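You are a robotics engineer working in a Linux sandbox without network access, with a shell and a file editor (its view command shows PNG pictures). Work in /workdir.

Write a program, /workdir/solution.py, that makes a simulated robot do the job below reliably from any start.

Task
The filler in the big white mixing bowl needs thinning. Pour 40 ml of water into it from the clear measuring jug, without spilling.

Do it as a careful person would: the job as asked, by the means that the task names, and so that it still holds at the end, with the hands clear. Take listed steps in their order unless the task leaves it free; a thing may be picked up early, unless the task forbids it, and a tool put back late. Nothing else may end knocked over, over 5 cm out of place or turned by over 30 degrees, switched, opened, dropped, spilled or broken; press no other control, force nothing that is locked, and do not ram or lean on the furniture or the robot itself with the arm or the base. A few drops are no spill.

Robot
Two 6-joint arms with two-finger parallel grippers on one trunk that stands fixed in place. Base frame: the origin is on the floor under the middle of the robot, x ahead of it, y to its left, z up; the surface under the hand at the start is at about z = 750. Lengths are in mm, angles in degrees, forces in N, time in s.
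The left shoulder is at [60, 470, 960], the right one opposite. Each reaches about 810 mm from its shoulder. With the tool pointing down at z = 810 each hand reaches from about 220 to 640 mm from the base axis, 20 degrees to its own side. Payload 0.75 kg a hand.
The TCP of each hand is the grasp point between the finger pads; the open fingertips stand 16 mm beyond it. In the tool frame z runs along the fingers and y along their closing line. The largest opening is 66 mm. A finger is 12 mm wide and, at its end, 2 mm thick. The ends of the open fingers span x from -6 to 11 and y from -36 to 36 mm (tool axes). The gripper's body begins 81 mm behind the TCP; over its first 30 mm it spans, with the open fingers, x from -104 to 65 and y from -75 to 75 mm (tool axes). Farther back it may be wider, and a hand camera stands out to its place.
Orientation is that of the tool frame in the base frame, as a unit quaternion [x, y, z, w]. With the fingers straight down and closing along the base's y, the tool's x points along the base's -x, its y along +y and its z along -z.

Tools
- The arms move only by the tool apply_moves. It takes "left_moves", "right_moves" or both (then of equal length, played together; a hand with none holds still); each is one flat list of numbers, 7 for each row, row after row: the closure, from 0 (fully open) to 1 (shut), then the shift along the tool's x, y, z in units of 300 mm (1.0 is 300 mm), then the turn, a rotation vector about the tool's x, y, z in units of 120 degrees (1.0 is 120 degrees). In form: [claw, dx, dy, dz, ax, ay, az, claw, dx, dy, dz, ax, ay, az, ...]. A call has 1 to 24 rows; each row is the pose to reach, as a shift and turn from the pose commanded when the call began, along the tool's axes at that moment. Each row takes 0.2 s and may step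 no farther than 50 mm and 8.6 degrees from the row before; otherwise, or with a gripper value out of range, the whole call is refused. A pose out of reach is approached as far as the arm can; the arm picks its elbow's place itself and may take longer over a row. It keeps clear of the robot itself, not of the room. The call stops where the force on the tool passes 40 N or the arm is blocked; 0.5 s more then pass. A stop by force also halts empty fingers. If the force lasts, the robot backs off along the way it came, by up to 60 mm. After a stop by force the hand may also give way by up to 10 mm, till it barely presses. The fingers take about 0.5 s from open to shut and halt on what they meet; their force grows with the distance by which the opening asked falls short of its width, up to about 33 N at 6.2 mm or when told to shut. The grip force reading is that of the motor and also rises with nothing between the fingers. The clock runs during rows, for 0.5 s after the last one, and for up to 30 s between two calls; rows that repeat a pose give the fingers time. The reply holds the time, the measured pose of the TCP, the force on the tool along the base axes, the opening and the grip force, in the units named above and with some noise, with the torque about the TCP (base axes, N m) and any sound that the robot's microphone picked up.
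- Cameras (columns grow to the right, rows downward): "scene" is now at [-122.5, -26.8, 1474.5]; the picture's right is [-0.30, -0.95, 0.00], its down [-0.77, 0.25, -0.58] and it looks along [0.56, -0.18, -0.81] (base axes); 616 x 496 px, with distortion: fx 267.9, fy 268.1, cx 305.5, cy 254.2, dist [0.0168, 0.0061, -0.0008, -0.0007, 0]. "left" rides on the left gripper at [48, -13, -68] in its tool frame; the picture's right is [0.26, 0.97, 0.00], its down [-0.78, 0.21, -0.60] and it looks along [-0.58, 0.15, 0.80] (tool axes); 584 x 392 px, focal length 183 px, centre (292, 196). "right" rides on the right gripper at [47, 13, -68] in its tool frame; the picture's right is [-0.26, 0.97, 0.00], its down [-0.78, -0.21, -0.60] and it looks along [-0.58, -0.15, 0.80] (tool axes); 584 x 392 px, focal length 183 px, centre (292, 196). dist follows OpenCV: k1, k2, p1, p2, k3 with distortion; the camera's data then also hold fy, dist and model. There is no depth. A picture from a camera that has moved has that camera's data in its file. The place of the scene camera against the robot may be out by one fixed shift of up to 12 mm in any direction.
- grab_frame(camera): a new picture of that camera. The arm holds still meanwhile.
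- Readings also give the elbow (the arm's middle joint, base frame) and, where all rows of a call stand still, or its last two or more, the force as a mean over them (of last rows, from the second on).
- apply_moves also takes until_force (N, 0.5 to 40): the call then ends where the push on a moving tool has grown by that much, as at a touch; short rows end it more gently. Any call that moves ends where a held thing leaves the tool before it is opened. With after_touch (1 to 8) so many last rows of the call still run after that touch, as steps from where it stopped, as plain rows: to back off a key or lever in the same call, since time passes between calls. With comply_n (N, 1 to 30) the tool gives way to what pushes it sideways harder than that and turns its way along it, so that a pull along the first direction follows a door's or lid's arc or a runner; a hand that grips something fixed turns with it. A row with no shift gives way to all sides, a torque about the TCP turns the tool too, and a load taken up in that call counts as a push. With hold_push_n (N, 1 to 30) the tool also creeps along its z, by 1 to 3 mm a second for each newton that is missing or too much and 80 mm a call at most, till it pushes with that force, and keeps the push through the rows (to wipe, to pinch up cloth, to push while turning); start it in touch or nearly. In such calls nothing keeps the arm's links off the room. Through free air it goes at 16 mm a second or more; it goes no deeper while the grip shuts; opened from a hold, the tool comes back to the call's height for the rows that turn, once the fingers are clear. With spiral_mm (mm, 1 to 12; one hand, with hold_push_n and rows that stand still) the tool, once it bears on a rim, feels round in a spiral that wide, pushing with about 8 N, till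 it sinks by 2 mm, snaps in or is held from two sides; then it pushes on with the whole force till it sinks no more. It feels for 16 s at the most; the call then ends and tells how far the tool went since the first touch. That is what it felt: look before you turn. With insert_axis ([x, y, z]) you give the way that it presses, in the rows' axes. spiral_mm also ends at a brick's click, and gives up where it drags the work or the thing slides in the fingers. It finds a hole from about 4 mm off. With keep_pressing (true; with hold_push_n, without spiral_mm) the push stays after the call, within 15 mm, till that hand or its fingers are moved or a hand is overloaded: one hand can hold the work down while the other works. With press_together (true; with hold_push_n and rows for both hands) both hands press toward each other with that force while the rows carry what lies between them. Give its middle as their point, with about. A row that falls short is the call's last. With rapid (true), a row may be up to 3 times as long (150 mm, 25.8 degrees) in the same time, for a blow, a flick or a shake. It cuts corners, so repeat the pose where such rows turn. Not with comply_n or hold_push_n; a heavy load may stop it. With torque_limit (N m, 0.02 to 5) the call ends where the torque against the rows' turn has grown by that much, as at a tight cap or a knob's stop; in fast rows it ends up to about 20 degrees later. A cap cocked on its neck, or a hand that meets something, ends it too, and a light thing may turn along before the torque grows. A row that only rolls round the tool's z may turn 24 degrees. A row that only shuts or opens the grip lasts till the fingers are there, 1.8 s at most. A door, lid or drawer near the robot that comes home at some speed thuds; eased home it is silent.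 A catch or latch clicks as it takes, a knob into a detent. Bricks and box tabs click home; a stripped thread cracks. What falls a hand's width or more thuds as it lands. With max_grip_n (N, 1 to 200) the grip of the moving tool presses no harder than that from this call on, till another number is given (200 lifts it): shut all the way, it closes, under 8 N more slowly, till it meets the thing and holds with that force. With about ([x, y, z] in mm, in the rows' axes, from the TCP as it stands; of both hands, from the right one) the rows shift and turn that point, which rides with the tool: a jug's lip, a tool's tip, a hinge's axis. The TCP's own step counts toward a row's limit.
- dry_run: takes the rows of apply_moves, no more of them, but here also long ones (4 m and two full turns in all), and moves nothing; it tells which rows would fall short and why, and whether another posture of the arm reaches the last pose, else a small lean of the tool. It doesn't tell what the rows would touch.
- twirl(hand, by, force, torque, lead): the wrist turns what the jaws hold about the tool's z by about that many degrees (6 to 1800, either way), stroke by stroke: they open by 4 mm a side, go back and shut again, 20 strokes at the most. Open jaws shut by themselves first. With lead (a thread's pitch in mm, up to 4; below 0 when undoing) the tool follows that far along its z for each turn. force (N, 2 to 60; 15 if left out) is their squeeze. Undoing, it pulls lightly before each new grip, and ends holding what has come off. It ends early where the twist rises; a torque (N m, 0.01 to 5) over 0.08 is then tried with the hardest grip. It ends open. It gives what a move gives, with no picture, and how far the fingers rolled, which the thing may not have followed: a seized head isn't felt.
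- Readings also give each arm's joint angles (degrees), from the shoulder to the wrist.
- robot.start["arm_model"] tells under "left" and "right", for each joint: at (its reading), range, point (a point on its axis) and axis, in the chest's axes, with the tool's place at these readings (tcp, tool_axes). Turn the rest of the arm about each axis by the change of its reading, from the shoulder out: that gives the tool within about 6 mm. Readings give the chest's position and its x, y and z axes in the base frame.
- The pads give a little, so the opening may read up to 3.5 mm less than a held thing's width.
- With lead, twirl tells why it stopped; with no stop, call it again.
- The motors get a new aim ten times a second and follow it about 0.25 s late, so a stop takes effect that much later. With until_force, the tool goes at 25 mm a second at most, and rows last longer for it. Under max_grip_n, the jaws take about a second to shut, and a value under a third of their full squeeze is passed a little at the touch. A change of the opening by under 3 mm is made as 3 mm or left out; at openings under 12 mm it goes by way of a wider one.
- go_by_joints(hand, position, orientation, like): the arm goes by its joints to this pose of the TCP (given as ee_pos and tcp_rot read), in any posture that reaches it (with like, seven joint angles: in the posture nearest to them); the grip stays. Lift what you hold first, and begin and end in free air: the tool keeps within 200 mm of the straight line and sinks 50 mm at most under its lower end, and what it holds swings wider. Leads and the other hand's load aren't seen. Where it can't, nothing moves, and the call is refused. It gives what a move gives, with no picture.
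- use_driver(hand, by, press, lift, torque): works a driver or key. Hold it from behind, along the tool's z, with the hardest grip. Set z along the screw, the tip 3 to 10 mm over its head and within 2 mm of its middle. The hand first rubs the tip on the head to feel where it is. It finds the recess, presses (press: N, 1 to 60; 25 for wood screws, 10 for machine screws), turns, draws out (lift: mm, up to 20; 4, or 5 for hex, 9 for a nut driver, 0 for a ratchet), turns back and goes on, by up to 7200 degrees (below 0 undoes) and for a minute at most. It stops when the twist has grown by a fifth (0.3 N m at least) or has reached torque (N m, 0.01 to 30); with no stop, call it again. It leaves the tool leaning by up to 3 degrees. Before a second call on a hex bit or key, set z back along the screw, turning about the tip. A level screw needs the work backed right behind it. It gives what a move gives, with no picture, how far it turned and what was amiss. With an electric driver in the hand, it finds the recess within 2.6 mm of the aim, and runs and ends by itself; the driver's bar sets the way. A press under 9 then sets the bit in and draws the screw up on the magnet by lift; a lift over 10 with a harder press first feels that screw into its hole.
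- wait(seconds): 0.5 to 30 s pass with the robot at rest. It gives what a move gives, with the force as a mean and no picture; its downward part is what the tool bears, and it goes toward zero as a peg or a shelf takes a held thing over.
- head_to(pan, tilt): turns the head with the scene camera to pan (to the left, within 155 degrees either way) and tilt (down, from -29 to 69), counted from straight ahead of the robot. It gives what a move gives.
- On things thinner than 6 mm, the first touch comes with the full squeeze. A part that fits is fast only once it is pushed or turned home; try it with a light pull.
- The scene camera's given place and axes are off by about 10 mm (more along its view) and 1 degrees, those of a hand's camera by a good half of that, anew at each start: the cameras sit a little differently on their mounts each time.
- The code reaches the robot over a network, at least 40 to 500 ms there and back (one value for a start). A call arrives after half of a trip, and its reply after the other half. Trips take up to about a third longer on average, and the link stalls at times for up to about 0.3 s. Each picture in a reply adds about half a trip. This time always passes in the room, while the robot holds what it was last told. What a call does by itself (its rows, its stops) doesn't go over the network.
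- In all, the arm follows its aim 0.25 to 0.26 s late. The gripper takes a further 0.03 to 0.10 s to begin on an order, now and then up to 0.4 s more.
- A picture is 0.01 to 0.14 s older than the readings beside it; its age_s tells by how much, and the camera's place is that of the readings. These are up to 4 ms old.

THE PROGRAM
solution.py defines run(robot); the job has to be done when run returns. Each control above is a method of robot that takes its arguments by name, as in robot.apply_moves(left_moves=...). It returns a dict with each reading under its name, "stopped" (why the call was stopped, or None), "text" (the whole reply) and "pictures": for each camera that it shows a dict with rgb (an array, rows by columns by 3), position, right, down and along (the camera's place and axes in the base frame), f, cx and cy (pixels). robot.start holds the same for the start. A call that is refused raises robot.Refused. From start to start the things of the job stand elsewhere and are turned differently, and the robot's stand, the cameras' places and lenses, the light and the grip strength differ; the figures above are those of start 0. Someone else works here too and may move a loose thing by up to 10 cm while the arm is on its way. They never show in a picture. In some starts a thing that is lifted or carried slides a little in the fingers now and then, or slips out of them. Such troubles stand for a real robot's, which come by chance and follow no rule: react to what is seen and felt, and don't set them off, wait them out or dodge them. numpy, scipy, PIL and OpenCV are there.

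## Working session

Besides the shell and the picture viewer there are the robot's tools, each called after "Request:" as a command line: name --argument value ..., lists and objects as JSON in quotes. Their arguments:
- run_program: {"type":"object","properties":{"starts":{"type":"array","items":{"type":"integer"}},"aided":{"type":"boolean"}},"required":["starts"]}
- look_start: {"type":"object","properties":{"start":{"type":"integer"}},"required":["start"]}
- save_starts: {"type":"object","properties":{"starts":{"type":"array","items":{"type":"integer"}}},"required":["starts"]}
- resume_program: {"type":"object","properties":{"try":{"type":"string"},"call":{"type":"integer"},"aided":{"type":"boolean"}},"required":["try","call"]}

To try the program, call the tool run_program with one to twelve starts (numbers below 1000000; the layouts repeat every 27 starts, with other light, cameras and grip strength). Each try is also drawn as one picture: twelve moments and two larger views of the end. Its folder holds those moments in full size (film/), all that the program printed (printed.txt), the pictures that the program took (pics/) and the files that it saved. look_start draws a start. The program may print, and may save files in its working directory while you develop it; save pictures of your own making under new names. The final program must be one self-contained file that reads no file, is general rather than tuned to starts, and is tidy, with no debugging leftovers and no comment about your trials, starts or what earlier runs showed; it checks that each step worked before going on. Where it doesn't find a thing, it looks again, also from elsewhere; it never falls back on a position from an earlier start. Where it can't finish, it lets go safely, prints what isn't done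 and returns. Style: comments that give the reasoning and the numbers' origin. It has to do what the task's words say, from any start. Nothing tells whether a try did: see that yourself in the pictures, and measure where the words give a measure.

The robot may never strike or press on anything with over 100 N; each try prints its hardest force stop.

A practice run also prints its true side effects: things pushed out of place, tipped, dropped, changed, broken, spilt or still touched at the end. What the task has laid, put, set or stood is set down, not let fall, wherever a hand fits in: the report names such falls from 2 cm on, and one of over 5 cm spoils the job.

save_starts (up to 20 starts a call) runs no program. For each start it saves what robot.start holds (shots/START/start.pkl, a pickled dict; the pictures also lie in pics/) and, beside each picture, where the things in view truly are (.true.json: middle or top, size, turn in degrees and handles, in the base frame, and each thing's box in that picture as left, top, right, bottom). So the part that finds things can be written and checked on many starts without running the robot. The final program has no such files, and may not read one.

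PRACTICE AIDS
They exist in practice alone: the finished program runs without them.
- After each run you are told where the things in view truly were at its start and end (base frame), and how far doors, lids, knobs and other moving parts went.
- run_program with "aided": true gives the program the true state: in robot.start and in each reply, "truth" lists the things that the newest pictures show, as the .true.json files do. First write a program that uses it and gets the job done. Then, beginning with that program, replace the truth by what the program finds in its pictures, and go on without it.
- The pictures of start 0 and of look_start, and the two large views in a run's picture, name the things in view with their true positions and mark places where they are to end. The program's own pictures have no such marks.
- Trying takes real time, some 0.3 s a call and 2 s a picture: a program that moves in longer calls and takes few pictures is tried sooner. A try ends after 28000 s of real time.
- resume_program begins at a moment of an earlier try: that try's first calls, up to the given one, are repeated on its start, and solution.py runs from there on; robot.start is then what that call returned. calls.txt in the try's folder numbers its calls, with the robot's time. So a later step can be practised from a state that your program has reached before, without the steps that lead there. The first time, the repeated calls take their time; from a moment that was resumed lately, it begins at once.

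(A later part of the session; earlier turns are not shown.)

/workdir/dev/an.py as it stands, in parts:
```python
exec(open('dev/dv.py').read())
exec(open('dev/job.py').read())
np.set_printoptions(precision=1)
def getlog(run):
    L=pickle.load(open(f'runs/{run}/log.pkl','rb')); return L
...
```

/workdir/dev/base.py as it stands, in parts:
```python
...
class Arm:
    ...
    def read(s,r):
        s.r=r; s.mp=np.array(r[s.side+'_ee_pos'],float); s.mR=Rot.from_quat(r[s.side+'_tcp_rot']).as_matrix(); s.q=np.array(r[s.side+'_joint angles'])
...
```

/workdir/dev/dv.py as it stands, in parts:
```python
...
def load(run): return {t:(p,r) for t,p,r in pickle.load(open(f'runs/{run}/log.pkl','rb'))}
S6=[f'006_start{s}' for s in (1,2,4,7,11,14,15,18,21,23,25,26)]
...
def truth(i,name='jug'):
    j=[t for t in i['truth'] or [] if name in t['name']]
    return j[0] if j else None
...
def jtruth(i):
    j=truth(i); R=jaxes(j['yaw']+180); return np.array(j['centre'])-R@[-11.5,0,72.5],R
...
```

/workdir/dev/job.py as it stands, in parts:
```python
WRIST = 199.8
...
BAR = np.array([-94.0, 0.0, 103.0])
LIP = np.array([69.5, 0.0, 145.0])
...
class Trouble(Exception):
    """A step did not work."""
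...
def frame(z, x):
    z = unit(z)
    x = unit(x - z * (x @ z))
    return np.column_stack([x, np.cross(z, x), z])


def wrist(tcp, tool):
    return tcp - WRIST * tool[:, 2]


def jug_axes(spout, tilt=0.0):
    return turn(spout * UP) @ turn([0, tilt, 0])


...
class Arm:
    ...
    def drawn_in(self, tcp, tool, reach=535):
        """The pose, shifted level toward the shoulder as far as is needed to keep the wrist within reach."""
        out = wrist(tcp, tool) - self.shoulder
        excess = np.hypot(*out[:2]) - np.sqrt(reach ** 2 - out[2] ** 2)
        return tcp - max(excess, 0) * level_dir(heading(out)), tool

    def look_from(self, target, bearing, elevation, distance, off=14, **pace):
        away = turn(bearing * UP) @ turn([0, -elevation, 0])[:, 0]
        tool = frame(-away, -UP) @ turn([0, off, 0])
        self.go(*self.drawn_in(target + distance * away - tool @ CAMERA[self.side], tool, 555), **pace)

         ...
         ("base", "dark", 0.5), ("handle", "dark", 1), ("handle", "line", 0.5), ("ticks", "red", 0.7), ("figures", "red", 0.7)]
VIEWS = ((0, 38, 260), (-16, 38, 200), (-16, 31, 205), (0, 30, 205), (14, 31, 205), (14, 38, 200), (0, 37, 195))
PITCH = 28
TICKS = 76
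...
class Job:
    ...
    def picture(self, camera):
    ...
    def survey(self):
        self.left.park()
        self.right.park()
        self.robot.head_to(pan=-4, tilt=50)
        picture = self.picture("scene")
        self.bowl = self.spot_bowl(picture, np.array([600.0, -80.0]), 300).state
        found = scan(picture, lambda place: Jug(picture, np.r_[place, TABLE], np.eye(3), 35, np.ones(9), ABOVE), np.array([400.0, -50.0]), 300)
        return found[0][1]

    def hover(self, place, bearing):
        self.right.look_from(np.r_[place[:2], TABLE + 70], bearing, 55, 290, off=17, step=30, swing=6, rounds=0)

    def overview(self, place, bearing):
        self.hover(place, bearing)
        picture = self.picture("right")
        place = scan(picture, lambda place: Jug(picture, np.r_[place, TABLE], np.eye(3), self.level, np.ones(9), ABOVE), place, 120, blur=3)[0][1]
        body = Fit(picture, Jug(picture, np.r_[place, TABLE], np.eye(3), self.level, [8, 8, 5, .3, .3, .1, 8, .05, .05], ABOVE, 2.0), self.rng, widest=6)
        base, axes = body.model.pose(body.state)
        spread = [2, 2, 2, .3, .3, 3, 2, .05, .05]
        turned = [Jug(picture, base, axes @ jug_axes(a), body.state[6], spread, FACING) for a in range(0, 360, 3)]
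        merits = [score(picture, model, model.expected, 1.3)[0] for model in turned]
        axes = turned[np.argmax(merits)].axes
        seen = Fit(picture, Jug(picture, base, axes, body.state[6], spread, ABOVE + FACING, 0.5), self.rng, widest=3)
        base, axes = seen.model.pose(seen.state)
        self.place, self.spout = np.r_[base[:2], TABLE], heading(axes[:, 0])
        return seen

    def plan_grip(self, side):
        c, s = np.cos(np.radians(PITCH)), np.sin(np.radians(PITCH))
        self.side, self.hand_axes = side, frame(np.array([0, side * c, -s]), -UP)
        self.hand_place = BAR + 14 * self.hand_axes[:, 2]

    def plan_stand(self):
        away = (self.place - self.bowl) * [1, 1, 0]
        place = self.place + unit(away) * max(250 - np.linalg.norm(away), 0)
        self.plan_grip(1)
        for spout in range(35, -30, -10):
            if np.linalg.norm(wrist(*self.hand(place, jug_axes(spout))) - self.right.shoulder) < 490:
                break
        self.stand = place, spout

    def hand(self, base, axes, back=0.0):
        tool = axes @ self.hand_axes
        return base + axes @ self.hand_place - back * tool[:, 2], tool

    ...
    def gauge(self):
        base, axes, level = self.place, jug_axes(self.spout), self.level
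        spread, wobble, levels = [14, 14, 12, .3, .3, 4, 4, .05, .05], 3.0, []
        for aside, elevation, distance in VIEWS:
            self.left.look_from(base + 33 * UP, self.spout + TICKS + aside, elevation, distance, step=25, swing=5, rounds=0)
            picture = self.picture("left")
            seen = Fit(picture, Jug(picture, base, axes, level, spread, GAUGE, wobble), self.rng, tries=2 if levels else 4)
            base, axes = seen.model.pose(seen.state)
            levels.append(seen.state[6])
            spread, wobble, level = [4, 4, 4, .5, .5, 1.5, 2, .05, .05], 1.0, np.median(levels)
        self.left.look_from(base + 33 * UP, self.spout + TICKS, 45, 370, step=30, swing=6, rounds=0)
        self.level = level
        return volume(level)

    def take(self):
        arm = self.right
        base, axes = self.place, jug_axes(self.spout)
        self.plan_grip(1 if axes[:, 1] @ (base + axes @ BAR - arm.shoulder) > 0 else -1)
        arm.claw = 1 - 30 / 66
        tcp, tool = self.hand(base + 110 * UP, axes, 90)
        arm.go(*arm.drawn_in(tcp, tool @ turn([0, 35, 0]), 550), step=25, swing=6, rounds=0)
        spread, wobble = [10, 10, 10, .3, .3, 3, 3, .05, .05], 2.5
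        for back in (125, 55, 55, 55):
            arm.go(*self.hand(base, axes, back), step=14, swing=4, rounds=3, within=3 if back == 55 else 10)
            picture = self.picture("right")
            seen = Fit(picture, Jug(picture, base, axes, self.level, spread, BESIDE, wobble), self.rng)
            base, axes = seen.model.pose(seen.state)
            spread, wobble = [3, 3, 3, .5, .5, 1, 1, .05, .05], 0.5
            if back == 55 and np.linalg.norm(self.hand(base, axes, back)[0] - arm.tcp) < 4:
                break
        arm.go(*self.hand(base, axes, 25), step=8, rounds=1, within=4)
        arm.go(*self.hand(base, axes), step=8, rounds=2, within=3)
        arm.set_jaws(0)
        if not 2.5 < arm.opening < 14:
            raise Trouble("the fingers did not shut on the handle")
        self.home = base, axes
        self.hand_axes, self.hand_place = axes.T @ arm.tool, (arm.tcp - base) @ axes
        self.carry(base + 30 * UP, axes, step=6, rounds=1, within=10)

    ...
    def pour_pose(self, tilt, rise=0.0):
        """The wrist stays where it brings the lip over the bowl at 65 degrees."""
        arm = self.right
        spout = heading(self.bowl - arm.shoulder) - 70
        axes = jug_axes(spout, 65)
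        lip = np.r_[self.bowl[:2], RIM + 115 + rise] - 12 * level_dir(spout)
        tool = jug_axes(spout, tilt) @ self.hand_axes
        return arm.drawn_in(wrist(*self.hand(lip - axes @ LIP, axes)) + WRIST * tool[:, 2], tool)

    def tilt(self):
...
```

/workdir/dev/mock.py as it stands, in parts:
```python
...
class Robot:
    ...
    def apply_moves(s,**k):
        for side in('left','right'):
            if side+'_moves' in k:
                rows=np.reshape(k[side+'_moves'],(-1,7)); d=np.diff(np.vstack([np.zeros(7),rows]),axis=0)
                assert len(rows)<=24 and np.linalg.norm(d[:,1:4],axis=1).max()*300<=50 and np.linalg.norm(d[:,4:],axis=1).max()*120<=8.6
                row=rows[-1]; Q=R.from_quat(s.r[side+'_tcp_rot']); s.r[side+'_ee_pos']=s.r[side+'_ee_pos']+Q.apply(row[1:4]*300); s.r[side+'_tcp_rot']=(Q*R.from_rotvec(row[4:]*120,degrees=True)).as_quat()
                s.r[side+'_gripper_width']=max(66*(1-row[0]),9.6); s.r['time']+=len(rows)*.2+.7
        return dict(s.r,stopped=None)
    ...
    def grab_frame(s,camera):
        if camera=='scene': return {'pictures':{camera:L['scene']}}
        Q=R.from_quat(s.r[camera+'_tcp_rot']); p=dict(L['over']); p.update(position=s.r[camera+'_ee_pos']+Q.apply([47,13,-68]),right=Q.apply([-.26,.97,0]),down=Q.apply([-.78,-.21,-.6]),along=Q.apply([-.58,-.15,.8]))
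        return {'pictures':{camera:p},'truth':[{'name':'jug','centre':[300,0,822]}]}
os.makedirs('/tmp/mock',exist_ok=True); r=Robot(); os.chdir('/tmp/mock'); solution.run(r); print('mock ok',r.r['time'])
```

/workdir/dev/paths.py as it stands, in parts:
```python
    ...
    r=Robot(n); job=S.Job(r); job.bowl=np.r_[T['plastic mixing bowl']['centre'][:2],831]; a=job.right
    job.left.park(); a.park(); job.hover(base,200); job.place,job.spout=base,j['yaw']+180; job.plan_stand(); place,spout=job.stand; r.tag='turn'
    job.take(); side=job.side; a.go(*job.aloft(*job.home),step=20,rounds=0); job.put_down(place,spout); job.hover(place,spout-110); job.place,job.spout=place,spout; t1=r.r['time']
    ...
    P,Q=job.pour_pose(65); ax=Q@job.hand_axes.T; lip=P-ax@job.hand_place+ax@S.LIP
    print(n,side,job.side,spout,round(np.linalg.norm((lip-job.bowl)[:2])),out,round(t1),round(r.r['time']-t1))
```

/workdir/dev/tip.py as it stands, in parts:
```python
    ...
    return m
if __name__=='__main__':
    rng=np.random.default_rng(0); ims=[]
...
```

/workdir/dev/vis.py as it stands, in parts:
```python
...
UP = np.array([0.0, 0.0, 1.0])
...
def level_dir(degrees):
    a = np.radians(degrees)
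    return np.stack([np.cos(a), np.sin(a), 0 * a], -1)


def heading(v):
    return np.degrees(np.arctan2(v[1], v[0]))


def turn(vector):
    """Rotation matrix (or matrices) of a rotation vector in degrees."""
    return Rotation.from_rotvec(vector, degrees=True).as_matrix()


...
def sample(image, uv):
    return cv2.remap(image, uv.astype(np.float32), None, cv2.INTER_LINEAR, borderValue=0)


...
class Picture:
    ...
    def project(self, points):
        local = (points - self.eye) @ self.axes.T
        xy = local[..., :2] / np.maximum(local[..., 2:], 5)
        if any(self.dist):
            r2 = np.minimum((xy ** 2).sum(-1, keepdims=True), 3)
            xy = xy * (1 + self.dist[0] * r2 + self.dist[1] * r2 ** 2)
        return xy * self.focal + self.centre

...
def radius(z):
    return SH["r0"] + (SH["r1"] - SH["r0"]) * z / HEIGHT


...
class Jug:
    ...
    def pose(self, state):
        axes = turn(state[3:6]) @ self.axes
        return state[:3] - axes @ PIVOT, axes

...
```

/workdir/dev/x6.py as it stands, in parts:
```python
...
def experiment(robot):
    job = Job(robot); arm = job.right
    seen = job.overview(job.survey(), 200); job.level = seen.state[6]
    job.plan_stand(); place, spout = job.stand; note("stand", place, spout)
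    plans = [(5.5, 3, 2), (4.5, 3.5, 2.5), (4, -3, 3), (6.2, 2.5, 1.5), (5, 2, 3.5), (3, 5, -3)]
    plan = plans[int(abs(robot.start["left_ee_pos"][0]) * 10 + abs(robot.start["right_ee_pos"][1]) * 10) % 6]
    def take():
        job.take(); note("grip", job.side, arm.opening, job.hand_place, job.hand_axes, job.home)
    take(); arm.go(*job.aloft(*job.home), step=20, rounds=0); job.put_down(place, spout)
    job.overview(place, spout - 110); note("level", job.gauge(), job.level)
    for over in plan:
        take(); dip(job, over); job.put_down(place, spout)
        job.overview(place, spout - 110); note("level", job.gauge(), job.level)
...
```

View /workdir/dev/m.png

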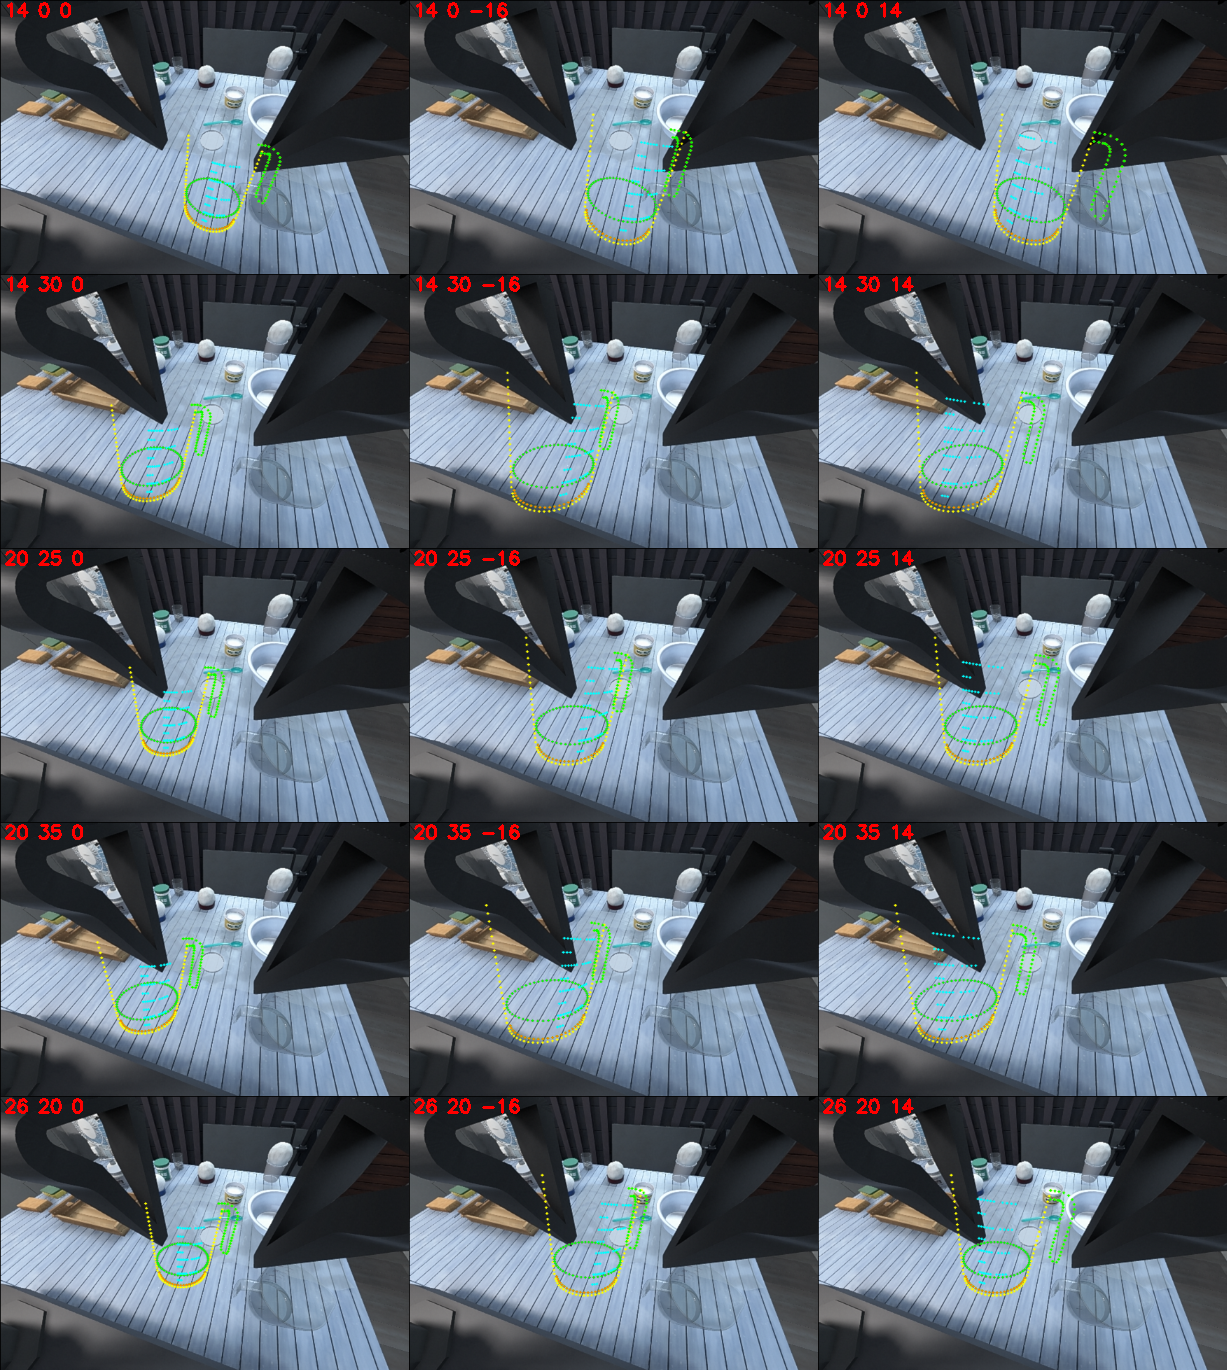

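```bash
cd /workdir; python3 - <<'E'
s=open('dev/job.py').read()
s=s.replace('''    def look_from(self, target, bearing, elevation, distance, off=14, **pace):
        away = turn(bearing * UP) @ turn([0, -elevation, 0])[:, 0]
        tool = frame(-away, -UP) @ turn([0, off, 0])
''','''    def look_from(self, target, bearing, elevation, distance, skew=0, **pace):
        away = turn(bearing * UP) @ turn([0, -elevation, 0])[:, 0]
        tool = turn(-skew * UP) @ frame(-away, -UP) @ turn([0, 17, 0])
''').replace("bearing, 55, 290, off=17, step","bearing, 55, 290, step")
s=s.replace("self.spout + TICKS + aside, elevation, distance, step=25","self.spout + TICKS + aside, elevation, distance, 32, step=25").replace("self.spout + TICKS, 45, 370, step","self.spout + TICKS - 10, 45, 370, 32, step")
s=s.replace("        for aside, elevation, distance in VIEWS:\n","        self.left.claw = 0.9\n        for aside, elevation, distance in VIEWS:\n")
s=s.replace("VIEWS = ((0, 38, 260), (-16, 38, 200), (-16, 31, 205), (0, 30, 205), (14, 31, 205), (14, 38, 200), (0, 37, 195))","VIEWS = ((-4, 38, 260), (-20, 38, 205), (-20, 31, 200), (-4, 29, 200), (10, 31, 200), (10, 38, 205), (-4, 35, 200))")
a=s.index("    def plan_stand(self):"); b=s.index("    def hand(self")
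s=s[:a]+'''    def open_side(self):
        axes = jug_axes(self.spout)
        return 1 if axes[:, 1] @ (self.place + axes @ BAR - self.right.shoulder) > 0 else -1

    def plan_stand(self):
        def reach(place, spout, side):
            self.plan_grip(side)
            return np.linalg.norm(wrist(*self.hand(place, jug_axes(spout))) - self.right.shoulder)

        def darkest(place):
            ring = self.room.project(place + 75 * level_dir(np.arange(0, 360, 10)))
            return np.percentile(sample(self.room.channels["table"], ring[None]), 8)

        steps = [np.array([x, y, 0]) for x in range(-200, 201, 20) for y in range(-200, 201, 20)]
        sides, bare = {self.open_side(), 1}, np.percentile(self.room.channels["table"], 92) - 0.75
        for place in self.place + sorted(steps, key=np.linalg.norm):
            if place[0] > 320 and np.linalg.norm((place - self.bowl)[:2]) > 250 and darkest(place) > bare:
                for spout in (35, 20, 5):
                    if all(reach(place, spout, side) < 480 for side in sides):
                        return place, spout
        raise Trouble("there is no free place within reach to stand the jug")

'''+s[b:]
s=s.replace("self.plan_grip(1 if axes[:, 1] @ (base + axes @ BAR - arm.shoulder) > 0 else -1)","self.plan_grip(self.open_side())")
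s=s.replace('''        picture = self.picture("scene")
        self.bowl = self.spot_bowl''','''        picture = self.room = self.picture("scene")
        self.bowl = self.spot_bowl''')
open('dev/job.py','w').write(s)
s=open('dev/x6.py').read().replace('job.plan_stand(); place, spout = job.stand;','place, spout = job.plan_stand();'); open('dev/x6.py','w').write(s)
s=open('dev/paths.py').read().replace('job.plan_stand(); place,spout=job.stand;','job.room=types.SimpleNamespace(project=lambda p:p[:,:2]*0,channels={"table":np.zeros((9,9),np.float32)}); place,spout=job.plan_stand();')
s=s.replace("    print(n,side,job.side,spout,","""    pts=np.array([[x,y,z] for x in(-6,11) for y in(-8,8) for z in(16,0)]+[[x,y,z] for x in(-30,30) for y in(-35,35) for z in(-50,)]+[[x,y,-81] for x in(-104,0,65) for y in(-75,0,75)])
    W=np.vstack([t[2]+pts@t[3].T for t in r.tr['left'] if t[0]=='gauge'])-place; clear=np.hypot(np.hypot(W[:,0],W[:,1])-S.radius(W[:,2].clip(0,145)),(W[:,2]-145).clip(0)).min()
    print(n,side,job.side,place[:2].round(),spout,'clr',round(clear),""")
open('dev/paths.py','w').write(s)
E
cat dev/vis.py dev/job.py dev/debug.py dev/x6.py > solution.py; python3 dev/paths.py
cat > /tmp/a.py <<'E'
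exec(open('dev/an.py').read())
for run in S6:
    L=load(run); p=Picture(L['scene'][0],gap=3); j=truth(L['scene'][1]); place=np.r_[j['centre'][:2],750]
    bare=np.percentile(p.channels['table'],92)
    def darkest(place):
        ring=p.project(place+75*level_dir(np.arange(0,360,10))); return np.percentile(sample(p.channels['table'],ring[None]),8)-bare
    print(run,[round(float(darkest(np.array(q,float))),2) for q in (place,[330,-90,750],[350,-80,750],[330,-170,750],[250,-90,750],[400,-330,750])])
E
python3 /tmp/a.py
```

```text
0 1 1 [327. -62.] 35 clr 21 12  turn 64<j4<120 j5<80 13<j6<80 j7<154 gauge 92<j4<112 j5<67 22<j6<91 j7<106 pour 67<j4<120 j5<87 37<j6<79 j7<154 50 89
1 1 1 [334. -41.] 35 clr 21 12  turn 73<j4<116 j5<84 13<j6<75 j7<151 gauge 95<j4<115 j5<69 24<j6<91 j7<109 pour 67<j4<116 j5<90 37<j6<78 j7<151 50 89
2 -1 1 [328. -91.] 35 clr 21 12  turn 71<j4<145 j5<114 40<j6<115 j7<156 gauge 85<j4<110 j5<63 22<j6<91 j7<102 pour 72<j4<124 j5<93 35<j6<81 j7<157 51 89
3 -1 1 [338. -88.] 35 clr 21 12  turn 70<j4<144 j5<121 38<j6<114 j7<155 gauge 84<j4<109 j5<63 23<j6<91 j7<102 pour 67<j4<121 j5<90 37<j6<82 j7<155 52 89
4 1 1 [ 322. -170.] 35 clr 21 12  turn 80<j4<140 j5<114 11<j6<85 j7<164 gauge 63<j4<105 j5<54 25<j6<91 j7<90 pour 72<j4<133 j5<93 35<j6<87 j7<164 49 89
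5 -1 1 [324. -92.] 35 clr 21 12  turn 72<j4<131 j5<105 40<j6<115 j7<154 gauge 86<j4<110 j5<64 22<j6<91 j7<102 pour 67<j4<125 j5<87 37<j6<81 j7<157 51 89
6 1 1 [ 327. -177.] 35 clr 21 12  turn 80<j4<133 j5<101 12<j6<86 j7<164 gauge 60<j4<105 j5<53 26<j6<91 j7<88 pour 67<j4<133 j5<90 37<j6<88 j7<164 49 89
7 -1 1 [343. -92.] 35 clr 21 12  turn 60<j4<97 j5<71 40<j6<114 j7<152 gauge 82<j4<108 j5<62 24<j6<91 j7<102 pour 67<j4<121 j5<87 37<j6<82 j7<155 51 89
8 1 1 [376. -20.] 35 clr 21 47  turn 61<j4<104 j5<81 14<j6<80 j7<144 gauge 91<j4<113 j5<66 29<j6<91 j7<111 pour 67<j4<104 j5<86 37<j6<81 j7<144 50 89
9 -1 1 [ 338. -100.] 35 clr 21 12  turn 74<j4<147 j5<125 36<j6<113 j7<157 gauge 81<j4<108 j5<61 24<j6<91 j7<101 pour 67<j4<123 j5<90 37<j6<83 j7<156 52 89
10 1 1 [332. -73.] 35 clr 21 12  turn 74<j4<121 j5<80 13<j6<77 j7<154 gauge 89<j4<111 j5<65 23<j6<91 j7<105 pour 67<j4<121 j5<90 37<j6<80 j7<154 50 90
11 1 1 [380.   1.] 35 clr 21 47  turn 63<j4<129 j5<113 37<j6<82 j7<143 gauge 94<j4<116 j5<68 30<j6<91 j7<113 pour 63<j4<101 j5<86 37<j6<82 j7<141 47 89
12 -1 1 [330. -94.] 35 clr 21 12  turn 72<j4<109 j5<79 40<j6<114 j7<153 gauge 84<j4<109 j5<63 23<j6<91 j7<102 pour 67<j4<124 j5<87 37<j6<81 j7<157 51 89
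13 -1 1 [342. -88.] 35 clr 21 12  turn 70<j4<142 j5<119 38<j6<114 j7<153 gauge 83<j4<109 j5<62 24<j6<91 j7<102 pour 67<j4<121 j5<87 37<j6<82 j7<155 51 90
14 -1 1 [326. -99.] 35 clr 21 12  turn 74<j4<122 j5<101 13<j6<114 j7<154 gauge 84<j4<109 j5<63 22<j6<91 j7<101 pour 72<j4<125 j5<93 35<j6<82 j7<158 58 90
15 1 1 [ 424. -142.] 35 clr 21 66  turn 65<j4<109 j5<77 14<j6<90 j7<150 gauge 59<j4<101 j5<50 35<j6<91 j7<92 pour 67<j4<109 j5<86 37<j6<93 j7<150 51 90
16 -1 1 [ 322. -104.] 35 clr 21 12  turn 76<j4<152 j5<126 37<j6<113 j7<161 gauge 83<j4<109 j5<63 22<j6<91 j7<100 pour 72<j4<127 j5<93 35<j6<82 j7<159 51 90
17 1 1 [322.   1.] 35 clr 21 12  turn 49<j4<113 j5<84 13<j6<86 j7<147 gauge 101<j4<125 j5<76 24<j6<91 j7<115 pour 67<j4<113 j5<87 37<j6<76 j7<147 52 89
18 -1 1 [ 338. -100.] 35 clr 21 12  turn 74<j4<128 j5<81 40<j6<113 j7<153 gauge 81<j4<108 j5<61 24<j6<91 j7<101 pour 67<j4<123 j5<90 37<j6<83 j7<156 51 89
19 1 1 [ 338. -187.] 35 clr 21 12  turn 80<j4<131 j5<88 13<j6<87 j7<164 gauge 59<j4<104 j5<50 28<j6<91 j7<86 pour 72<j4<131 j5<93 35<j6<89 j7<164 50 90
20 -1 1 [341. -86.] 35 clr 21 12  turn 69<j4<116 j5<79 41<j6<115 j7<152 gauge 84<j4<109 j5<63 24<j6<91 j7<103 pour 67<j4<121 j5<90 37<j6<82 j7<155 50 89
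21 1 1 [439.  70.] 5 clr 21 49  turn 59<j4<104 j5<109 14<j6<76 j7<137 gauge 59<j4<100 j5<45 68<j6<105 j7<129 pour 59<j4<107 j5<103 35<j6<76 j7<137 47 89
22 1 1 [393. -92.] 35 clr 21 47  turn 67<j4<111 j5<80 13<j6<84 j7<149 gauge 70<j4<104 j5<57 30<j6<91 j7<100 pour 67<j4<111 j5<86 37<j6<87 j7<149 50 89
23 -1 1 [ 396. -133.] 35 clr 21 47  turn 82<j4<138 j5<103 37<j6<106 j7<152 gauge 59<j4<103 j5<53 31<j6<91 j7<93 pour 67<j4<114 j5<86 37<j6<90 j7<152 50 89
24 1 1 [ 374. -106.] 35 clr 21 12  turn 73<j4<116 j5<80 13<j6<83 j7<153 gauge 71<j4<105 j5<58 28<j6<91 j7<98 pour 67<j4<116 j5<87 37<j6<86 j7<153 50 89
25 1 1 [ 392. -169.] 35 clr 21 23  turn 80<j4<118 j5<81 13<j6<90 j7<156 gauge 59<j4<102 j5<49 33<j6<91 j7<89 pour 67<j4<118 j5<86 37<j6<92 j7<156 51 89
26 -1 1 [322. -90.] 35 clr 21 12  turn 71<j4<111 j5<86 40<j6<115 j7<153 gauge 87<j4<110 j5<64 22<j6<91 j7<103 pour 67<j4<125 j5<87 37<j6<81 j7<157 52 89
006_start1 [-0.34, -0.3, -0.23, -0.3, -0.9, -0.88]
006_start2 [-0.3, -0.25, -0.34, -0.39, -0.97, -0.16]
006_start4 [-0.35, -0.38, -0.36, -0.3, -0.91, -0.16]
006_start7 [-0.27, -0.07, -0.1, -0.11, -0.94, -1.0]
006_start11 [-0.31, -0.3, -0.3, -0.12, -0.99, -0.99]
006_start14 [-0.26, -0.26, -0.41, -0.32, -0.88, -0.1]
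006_start15 [-0.32, -0.29, -0.28, -0.31, -0.92, -0.94]
006_start18 [-0.63, -0.26, -0.24, -0.4, -0.9, -0.93]
006_start21 [-0.21, -0.69, -0.61, -0.61, -0.9, -0.9]
006_start23 [-0.35, -0.27, -0.31, -0.28, -0.76, -0.95]
006_start25 [-0.4, -0.35, -0.36, -0.39, -1.08, -0.99]
006_start26 [-0.19, -0.15, -0.18, -0.14, -0.92, -0.97]
```

```bash
cd /workdir; python3 - <<'E'
s=open('dev/job.py').read()
s=s.replace("92) - 0.75\n        for place","92) - 0.5\n        for place")
s=s.replace("VIEWS = ((-4, 38, 260), (-20, 38, 205), (-20, 31, 200), (-4, 29, 200), (10, 31, 200), (10, 38, 205), (-4, 35, 200))","VIEWS = ((-4, 38, 270), (-20, 38, 217), (-20, 31, 207), (-4, 29, 205), (10, 31, 207), (10, 38, 217), (-4, 35, 212))")
s=s.replace('''        return arm.drawn_in(wrist(*self.hand(lip - axes @ LIP, axes)) + WRIST * tool[:, 2], tool)
''','''        centre = wrist(*self.hand(lip - axes @ LIP, axes))
        return arm.drawn_in(centre + WRIST * tool[:, 2], tool, np.clip(np.linalg.norm(centre - arm.shoulder) - 40, 535, 555))
''')
open('dev/job.py','w').write(s)
s=open('dev/mock.py').read()
s=s.replace("s.r[side+'_gripper_width']=max(66*(1-row[0]),9.6)","s.r[side+'_gripper_width']=max(66*(1-row[0]),9.6)")
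s=s.replace("'truth':[{'name':'jug','centre':[300,0,822]}]","'truth':[{'name':'jug','centre':[300,0,822],'tilt':50}]")
open('dev/mock.py','w').write(s)
E
cat dev/vis.py dev/job.py dev/debug.py dev/x6.py > solution.py; python3 dev/paths.py | cut -c1-60 | sed -n '9p;16p;22p'; time python3 dev/mock.py
```

```text
8 1 1 [376. -20.] 35 clr 29 47  turn 61<j4<104 j5<81 14<j6<8
15 1 1 [ 424. -142.] 35 clr 29 47  turn 65<j4<109 j5<77 14<j
21 1 1 [439.  70.] 5 clr 29 47  turn 59<j4<104 j5<109 14<j6<
mock ok 331.29999999999984
real	0m58.764s
user	0m55.012s
sys	0m3.113s
```

Request:
run_program --starts '[123,129,115,122,119,110,112,127,125,116,121,134]' --aided true

```text
start 123: the program ran to its end; ended at 138 s after 74 calls; force stops 1, the hardest at 40 N; side effects: none; picture: runs/019_start123/film.png
truly, at the start (base frame, mm): measuring jug middle [426.0, -131.0, 822.0], turned 82.0 degrees; plastic mixing bowl middle [725.0, -144.0, 790.0], turned -90.0 degrees; tub lid middle [607.0, 83.0, 755.0], turned -90.0 degrees
truly, at the end (base frame, mm): measuring jug middle [376.0, -135.0, 822.0], turned -138.0 degrees; plastic mixing bowl middle [725.0, -144.0, 790.0], turned -90.0 degrees; tub lid middle [607.0, 83.0, 755.0], turned -90.0 degrees; plastic spoon middle [700.0, 59.0, 758.0], turned -72.0 degrees; plastic drop sheet middle [746.0, -12.0, 752.0], its own corners [[521.0, 338.0, 764.0], [532.0, -359.0, 756.0], [957.0, -352.0, 751.0], [909.0, 333.0, 757.0]], 100% lying open
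[('experiment', 783), ('take', 779), ('take', 636), ('go', 480), ('go', 474), ('glide', 467), ('play', 458)] Blocked('the right arm was stopped: stopped in row 19 (left hand): the arm was blocked (hand on the other arm); the commanded pose is now the measured

start 129: the simulator could not run this start; take another

start 115: the simulator could not run this start; take another

start 122: the program ran to its end; ended at 111 s after 55 calls; force stops 2, the hardest at 40 N; side effects: none; picture: runs/019_start122/film.png
truly, at the start (base frame, mm): measuring jug middle [317.0, -80.0, 822.0], turned -3.0 degrees; plastic mixing bowl middle [625.0, -194.0, 790.0], turned -90.0 degrees; tub lid middle [507.0, 33.0, 755.0], turned -90.0 degrees; plastic spoon middle [600.0, 9.0, 758.0], turned -72.0 degrees
truly, at the end (base frame, mm): measuring jug middle [325.0, -113.0, 822.0], turned -147.0 degrees; plastic mixing bowl middle [625.0, -194.0, 790.0], turned -90.0 degrees; tub lid middle [507.0, 33.0, 755.0], turned -90.0 degrees; plastic spoon middle [600.0, 9.0, 758.0], turned -72.0 degrees; plastic drop sheet middle [646.0, -62.0, 752.0], its own corners [[421.0, 288.0, 764.0], [432.0, -409.0, 756.0], [857.0, -402.0, 751.0], [809.0, 283.0, 757.0]], 100% lying open; filler tub middle [732.0, -13.0, 786.0], turned -76.0 degrees
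[('experiment', 783), ('take', 779), ('take', 636), ('go', 474), ('glide', 467), ('play', 458)] Blocked('the right arm was stopped: stopped in row 5 (right hand): the force on the tool passed its limit at 40 N (the readings are from after the sto

start 119: the program ran to its end; ended at 527 s after 256 calls; force stops 0; side effects: spilled 6 ml or g; something was spilt; picture: runs/019_start119/film.png
truly, at the start (base frame, mm): measuring jug middle [369.0, 0.0, 822.0], turned -176.0 degrees; plastic mixing bowl middle [675.0, -94.0, 790.0], turned -90.0 degrees; tub lid middle [557.0, 133.0, 755.0], turned -90.0 degrees; plastic spoon middle [650.0, 109.0, 758.0], turned -72.0 degrees
truly, at the end (base frame, mm): measuring jug middle [387.0, -33.0, 822.0], turned -157.0 degrees; plastic mixing bowl middle [675.0, -94.0, 790.0], turned -90.0 degrees; tub lid middle [557.0, 133.0, 755.0], turned -90.0 degrees; plastic spoon middle [650.0, 109.0, 758.0], turned -72.0 degrees; plastic drop sheet middle [696.0, 38.0, 752.0], its own corners [[471.0, 388.0, 764.0], [482.0, -309.0, 756.0], [907.0, -302.0, 751.0], [859.0, 383.0, 757.0]], 100% lying open

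start 110: the program ran to its end; ended at 319 s after 150 calls; force stops 0; side effects: water jug is still touched; picture: runs/019_start110/film.png
truly, at the start (base frame, mm): measuring jug middle [311.0, -82.0, 822.0], turned -75.0 degrees; plastic mixing bowl middle [625.0, -194.0, 790.0], turned -90.0 degrees; tub lid middle [507.0, 33.0, 755.0], turned -90.0 degrees; plastic drop sheet middle [646.0, -62.0, 752.0], its own corners [[421.0, 288.0, 764.0], [432.0, -409.0, 756.0], [857.0, -402.0, 751.0], [809.0, 283.0, 757.0]], 100% lying open; plastic spoon middle [600.0, 9.0, 758.0], turned -72.0 degrees
truly, at the end (base frame, mm): measuring jug middle [271.0, -69.0, 823.0], turned -116.0 degrees; plastic mixing bowl middle [625.0, -194.0, 791.0], turned -90.0 degrees; tub lid middle [507.0, 33.0, 755.0], turned -90.0 degrees; plastic spoon middle [600.0, 9.0, 758.0], turned -72.0 degrees; plastic drop sheet middle [646.0, -62.0, 752.0], its own corners [[421.0, 288.0, 764.0], [432.0, -409.0, 756.0], [857.0, -402.0, 751.0], [809.0, 283.0, 757.0]], 100% lying open; filler tub middle [732.0, -13.0, 786.0], turned -76.0 degrees
[('experiment', 783), ('take', 779), ('take', 647)] Trouble('the fingers did not shut on the handle')

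start 112: the program ran to its end; ended at 268 s after 140 calls; force stops 0; side effects: none; picture: runs/019_start112/film.png
truly, at the start (base frame, mm): measuring jug middle [317.0, -160.0, 822.0], turned 117.0 degrees; plastic mixing bowl middle [625.0, -194.0, 790.0], turned -90.0 degrees; tub lid middle [507.0, 33.0, 755.0], turned -90.0 degrees; plastic spoon middle [600.0, 9.0, 758.0], turned -72.0 degrees
truly, at the end (base frame, mm): measuring jug middle [327.0, -229.0, 822.0], turned -161.0 degrees; plastic mixing bowl middle [625.0, -194.0, 791.0], turned -90.0 degrees; tub lid middle [507.0, 33.0, 755.0], turned -90.0 degrees; plastic spoon middle [600.0, 9.0, 758.0], turned -72.0 degrees; plastic drop sheet middle [646.0, -62.0, 752.0], its own corners [[421.0, 288.0, 764.0], [432.0, -409.0, 756.0], [857.0, -402.0, 751.0], [809.0, 283.0, 757.0]], 100% lying open; filler tub middle [732.0, -13.0, 786.0], turned -76.0 degrees
[('experiment', 783), ('take', 779), ('take', 647)] Trouble('the fingers did not shut on the handle')

start 127: the program ran to its end; ended at 186 s after 108 calls; force stops 0; side effects: none; picture: runs/019_start127/film.png
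truly, at the start (base frame, mm): measuring jug middle [337.0, -176.0, 822.0], turned 93.0 degrees; plastic mixing bowl middle [625.0, -194.0, 790.0], turned -90.0 degrees; tub lid middle [507.0, 33.0, 755.0], turned -90.0 degrees; plastic spoon middle [600.0, 9.0, 758.0], turned -72.0 degrees; plastic drop sheet middle [646.0, -62.0, 752.0], its own corners [[421.0, 288.0, 764.0], [432.0, -409.0, 756.0], [857.0, -402.0, 751.0], [809.0, 283.0, 757.0]], 100% lying open
truly, at the end (base frame, mm): measuring jug middle [303.0, -156.0, 822.0], turned -138.0 degrees; plastic mixing bowl middle [625.0, -194.0, 790.0], turned -90.0 degrees; tub lid middle [507.0, 33.0, 755.0], turned -90.0 degrees; plastic spoon middle [600.0, 9.0, 758.0], turned -72.0 degrees
[('experiment', 783), ('take', 779), ('take', 647)] Trouble('the fingers did not shut on the handle')

start 125: the program ran to its end; ended at 143 s after 80 calls; force stops 0; side effects: none; picture: runs/019_start125/film.png
truly, at the start (base frame, mm): measuring jug middle [302.0, 12.0, 822.0], turned 89.0 degrees; plastic mixing bowl middle [625.0, -94.0, 790.0], turned -90.0 degrees; tub lid middle [507.0, 133.0, 755.0], turned -90.0 degrees
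truly, at the end (base frame, mm): measuring jug middle [291.0, -14.0, 822.0], turned -135.0 degrees; plastic mixing bowl middle [625.0, -94.0, 790.0], turned -90.0 degrees; tub lid middle [507.0, 133.0, 755.0], turned -90.0 degrees; plastic spoon middle [600.0, 109.0, 758.0], turned -72.0 degrees; plastic drop sheet middle [646.0, 38.0, 752.0], its own corners [[421.0, 388.0, 764.0], [432.0, -309.0, 756.0], [857.0, -302.0, 751.0], [809.0, 383.0, 757.0]], 100% lying open
[('experiment', 783), ('take', 779), ('take', 647)] Trouble('the fingers did not shut on the handle')

start 116: the program ran to its end; ended at 117 s after 64 calls; force stops 2, the hardest at 40 N; side effects: none; picture: runs/019_start116/film.png
truly, at the start (base frame, mm): measuring jug middle [373.0, -9.0, 822.0], turned 107.0 degrees; plastic mixing bowl middle [675.0, -94.0, 790.0], turned -90.0 degrees; tub lid middle [557.0, 133.0, 755.0], turned -90.0 degrees; plastic spoon middle [650.0, 109.0, 758.0], turned -72.0 degrees
truly, at the end (base frame, mm): measuring jug middle [322.0, -5.0, 822.0], turned -137.0 degrees; plastic mixing bowl middle [675.0, -94.0, 790.0], turned -90.0 degrees; tub lid middle [557.0, 133.0, 755.0], turned -90.0 degrees; plastic drop sheet middle [696.0, 38.0, 752.0], its own corners [[471.0, 388.0, 764.0], [482.0, -309.0, 756.0], [907.0, -302.0, 751.0], [859.0, 383.0, 757.0]], 100% lying open
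[('experiment', 783), ('take', 779), ('take', 636), ('go', 480), ('go', 474), ('glide', 467), ('play', 458)] Blocked('the right arm was stopped: stopped in row 5 (right hand): the force on the tool passed its limit at 40 N (the readings are from after the sto

start 121: the program ran to its end; ended at 284 s after 115 calls; force stops 1, the hardest at 40 N; side effects: water jug is still touched; picture: runs/019_start121/film.png
truly, at the start (base frame, mm): measuring jug middle [365.0, -79.0, 822.0], turned -76.0 degrees; plastic mixing bowl middle [675.0, -194.0, 790.0], turned -90.0 degrees; tub lid middle [557.0, 33.0, 755.0], turned -90.0 degrees
truly, at the end (base frame, mm): measuring jug middle [324.0, -77.0, 822.0], turned -119.0 degrees; plastic mixing bowl middle [675.0, -194.0, 790.0], turned -90.0 degrees; plastic spoon middle [650.0, 9.0, 758.0], turned -72.0 degrees; plastic drop sheet middle [696.0, -62.0, 752.0], its own corners [[471.0, 288.0, 764.0], [482.0, -409.0, 756.0], [907.0, -402.0, 751.0], [859.0, 283.0, 757.0]], 100% lying open; filler tub middle [782.0, -13.0, 786.0], turned -76.0 degrees
[('experiment', 783), ('take', 779), ('take', 647)] Trouble('the fingers did not shut on the handle')

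start 134: the program ran to its end; ended at 247 s after 123 calls; force stops 0; side effects: water jug tipped; spilled 204 ml or g; mixing bowl was pushed out of place; something was spilt; picture: runs/019_start134/film.png
truly, at the start (base frame, mm): measuring jug middle [304.0, 39.0, 822.0], turned -82.0 degrees; plastic mixing bowl middle [625.0, -94.0, 790.0], turned -90.0 degrees; tub lid middle [507.0, 133.0, 755.0], turned -90.0 degrees
truly, at the end (base frame, mm): measuring jug middle [589.0, -4.0, 821.0], turned -32.0 degrees; plastic mixing bowl middle [756.0, -41.0, 791.0], turned -141.0 degrees; tub lid middle [523.0, 108.0, 755.0], turned -82.0 degrees; plastic spoon middle [634.0, 105.0, 758.0], turned -73.0 degrees; plastic drop sheet middle [674.0, 41.0, 755.0], its own corners [[402.0, 348.0, 764.0], [630.0, -128.0, 795.0], [923.0, -271.0, 750.0], [788.0, 392.0, 757.0]], 90% lying open
[('experiment', 784), ('gauge', 617), ('look_from', 495), ('go', 472), ('glide', 467), ('play', 451), ('call', 718), ('call', 67), ('_answer', 53)] Refused('the controller broke the call off; the robot may have moved')
```

```bash
cd /workdir; cat > dev/r1.py <<'E'
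exec(open('dev/an.py').read())
def report(run,where=('overview','take','gauge')):
    L=getlog(run); print('==',run,[(a[0],)+tuple(np.round(x,1).tolist() for x in a[1:3]) for c,p,a in L['notes'] if a[0] in('stand','level')]); out=''; last=None
    for n,f in enumerate(L['fits']):
        if f['kind']!='Jug' or f['where'] not in where: continue
        if f['where']=='overview' and len(f['model']['looks'])==6: continue
        i=L['pics'][f['pic']][2]; m=object.__new__(Jug); vars(m).update(f['model']); b,a=m.pose(f['state'])
        if f['where']!=last: out+=f"\n {f['where'][:4]} t{i['time']:.0f}"; last=f['where']
        if truth(i):
            B,A=jtruth(i); e=(b-B).round().astype(int); y=(heading(a[:,0])-heading(A[:,0])+180)%360-180
            out+=f" #{n} {e[0]},{e[1]},{e[2]} {y:.0f}° h{f['state'][6]:.1f} m{f['merit']:.0f} |"
        else: out+=f" #{n} ? m{f['merit']:.0f} |"
    print(out[1:])
if __name__=='__main__':
    for r in sys.argv[1:]: report(r)
E
python3 dev/r1.py 019_start{123,122,119,110,112}
```

```text
== 019_start123 [('stand', [407.8, -152.2, 750.0], 35), ('level', 200.6, 30.2)]
 over t12 #3 -17,-10,-5 -6° h30.2 m57 |
 take t20 #4 -10,-25,-10 -7° h28.0 m66 | #5 -3,-21,-7 -7° h28.9 m58 | #6 -4,-20,-8 -8° h28.7 m56 |
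 over t72 #8 -5,18,13 -169° h31.8 m39 |
 gaug t78 #9 -5,18,0 -169° h30.2 m0 | #10 -5,18,0 -169° h30.2 m0 | #11 -5,18,0 -169° h30.2 m0 | #12 -5,18,0 -169° h30.2 m0 | #13 -5,18,0 -169° h30.2 m0 | #14 -5,18,0 -169° h30.2 m0 | #15 -5,18,0 -169° h30.2 m0 |
 take t115 #16 -4,-13,5 -167° h30.5 m19 | #17 -4,-13,6 -167° h30.3 m17 |
== 019_start122 [('stand', [327.1, -84.2, 750.0], 35), ('level', 217.9, 32.5)]
 over t11 #3 2,15,10 -0° h32.5 m51 |
 take t20 #4 -13,-4,7 2° h33.8 m38 | #5 -14,-4,-5 1° h32.9 m22 | #6 -14,-4,-5 1° h32.2 m28 |
 over t71 #8 10,3,5 -165° h14.5 m43 |
 gaug t77 #9 10,3,0 -165° h32.5 m0 | #10 10,3,0 -165° h32.5 m0 | #11 10,3,0 -165° h32.5 m0 | #12 10,3,0 -165° h32.5 m0 | #13 10,3,0 -165° h32.5 m0 | #14 10,3,0 -165° h32.5 m0 | #15 10,3,0 -165° h32.5 m0 |
== 019_start119 [('stand', [387.3, -20.7, 750.0], 35), ('level', 223.1, 33.1), ('level', 193.3, 29.3), ('level', 186.7, 28.5), ('level', 184.0, 28.1)]
 over t13 #3 7,-22,-3 1° h35.6 m65 |
 take t22 #4 -4,11,10 2° h33.4 m74 | #5 1,13,9 2° h34.8 m43 | #6 0,11,10 2° h33.8 m49 | #7 0,12,10 3° h33.5 m50 |
 over t79 #9 -3,-19,-3 3° h34.9 m64 |
 gaug t92 #10 0,-11,13 3° h32.9 m63 | #11 -3,-9,13 1° h33.1 m60 | #12 0,-10,15 1° h33.0 m62 | #13 6,-8,13 2° h33.1 m59 | #14 7,-7,9 2° h33.1 m65 | #15 2,-8,8 1° h32.9 m63 | #16 2,-9,11 1° h33.1 m61 |
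 take t131 #17 -7,7,9 4° h32.7 m70 | #18 -3,9,9 3° h31.9 m51 | #19 -3,9,9 3° h31.8 m55 |
 over t236 #22 -4,-18,-2 2° h29.2 m67 |
 gaug t240 #23 1,-9,9 2° h29.4 m62 | #24 0,-9,10 2° h29.6 m59 | #25 3,-9,13 3° h29.3 m61 | #26 8,-6,11 3° h29.2 m58 | #27 8,-4,6 2° h29.1 m65 | #28 4,-5,4 1° h29.3 m60 | #29 4,-7,9 1° h29.2 m60 |
 take t272 #30 -8,3,8 3° h28.6 m57 | #31 -4,6,9 3° h28.1 m45 | #32 -4,5,8 3° h28.0 m49 |
 over t368 #35 -4,-18,-3 3° h29.6 m64 |
 gaug t372 #36 0,-11,13 4° h28.2 m62 | #37 -3,-9,13 2° h28.4 m58 | #38 1,-9,14 2° h28.5 m61 | #39 6,-7,13 2° h28.3 m59 | #40 8,-5,9 2° h28.5 m62 | #41 3,-6,7 1° h28.5 m64 | #42 2,-9,11 1° h28.6 m62 |
 take t405 #43 -8,5,16 5° h21.4 m58 | #44 -3,7,9 4° h27.9 m39 | #45 -3,8,9 2° h27.0 m51 |
 over t498 #48 -3,-19,-3 2° h29.3 m61 |
 gaug t502 #49 0,-11,11 3° h28.1 m64 | #50 -2,-10,11 3° h28.4 m61 | #51 2,-9,14 3° h28.1 m63 | #52 8,-7,12 2° h28.0 m57 | #53 8,-5,8 1° h28.1 m67 | #54 4,-6,6 1° h28.2 m65 | #55 4,-8,10 0° h28.2 m62 |
== 019_start110 [('stand', [336.6, -96.9, 750.0], 35), ('level', 220.3, 32.8), ('level', 220.3, 32.8)]
 over t13 #3 -11,-6,-2 -2° h32.5 m60 |
 take t21 #4 6,-14,0 -3° h33.6 m51 | #5 9,-10,2 -2° h32.5 m32 | #6 8,-11,3 -2° h32.7 m31 |
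 over t71 #8 -3,6,11 -3° h30.6 m49 |
 gaug t78 #9 -10,1,2 -4° h32.8 m57 | #10 -8,2,4 -4° h32.5 m58 | #11 -9,0,6 -3° h32.9 m55 | #12 -8,-5,6 -4° h32.4 m53 | #13 -7,-5,2 -3° h32.4 m62 | #14 -4,1,-1 -3° h32.8 m61 | #15 -8,-2,3 -4° h33.0 m60 |
 take t107 #16 10,2,11 -3° h32.6 m38 | #17 9,0,10 -3° h31.2 m40 |
 over t226 #20 -3,5,10 -160° h29.8 m47 |
 gaug t236 #21 -3,5,0 -160° h32.8 m0 | #22 -3,5,0 -160° h32.8 m0 | #23 -3,5,0 -160° h32.8 m0 | #24 -3,5,0 -160° h32.8 m0 | #25 -3,5,0 -160° h32.8 m0 | #26 -3,5,0 -160° h32.8 m0 | #27 -3,5,0 -160° h32.8 m0 |
 take t277 #28 -18,12,-4 -160° h31.8 m13 | #29 -9,3,1 -170° h32.9 m3 | #30 -8,3,0 -171° h32.8 m4 | #31 -10,4,-1 -170° h32.8 m5 |
== 019_start112 [('stand', [330.7, -185.8, 750.0], 35), ('level', 191.7, 29.1), ('level', 191.7, 29.1)]
 over t11 #3 8,-16,1 -1° h31.9 m67 |
 take t18 #4 6,6,3 2° h34.5 m48 | #5 4,6,7 1° h30.4 m36 | #6 5,6,7 -0° h30.5 m40 |
 over t71 #8 1,-14,-4 1° h29.4 m56 |
 gaug t78 #9 -6,13,-4 0° h29.3 m66 | #10 -4,13,-1 2° h29.0 m59 | #11 -5,12,0 1° h29.1 m58 | #12 -6,9,-1 0° h29.1 m53 | #13 -6,9,-4 -2° h28.9 m67 | #14 -3,13,-6 -2° h29.2 m68 | #15 -5,11,-3 -2° h29.1 m59 |
 take t104 #16 -10,-4,-4 -0° h30.6 m45 | #17 -8,-1,0 1° h28.4 m38 | #18 -8,-1,-1 1° h28.6 m34 |
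 over t199 #21 2,-14,-2 -160° h27.8 m53 |
 gaug t209 #22 2,-14,0 -160° h29.1 m0 | #23 2,-14,0 -160° h29.1 m0 | #24 2,-14,0 -160° h29.1 m0 | #25 2,-14,0 -160° h29.1 m0 | #26 2,-14,0 -160° h29.1 m0 | #27 2,-14,0 -160° h29.1 m0 | #28 2,-14,0 -160° h29.1 m0 |
 take t246 #29 -22,-26,20 -159° h29.4 m22 | #30 -30,-19,21 -157° h29.2 m16 | #31 -32,-17,21 -160° h29.5 m17 | #32 -30,-18,20 -163° h29.4 m15 |
```

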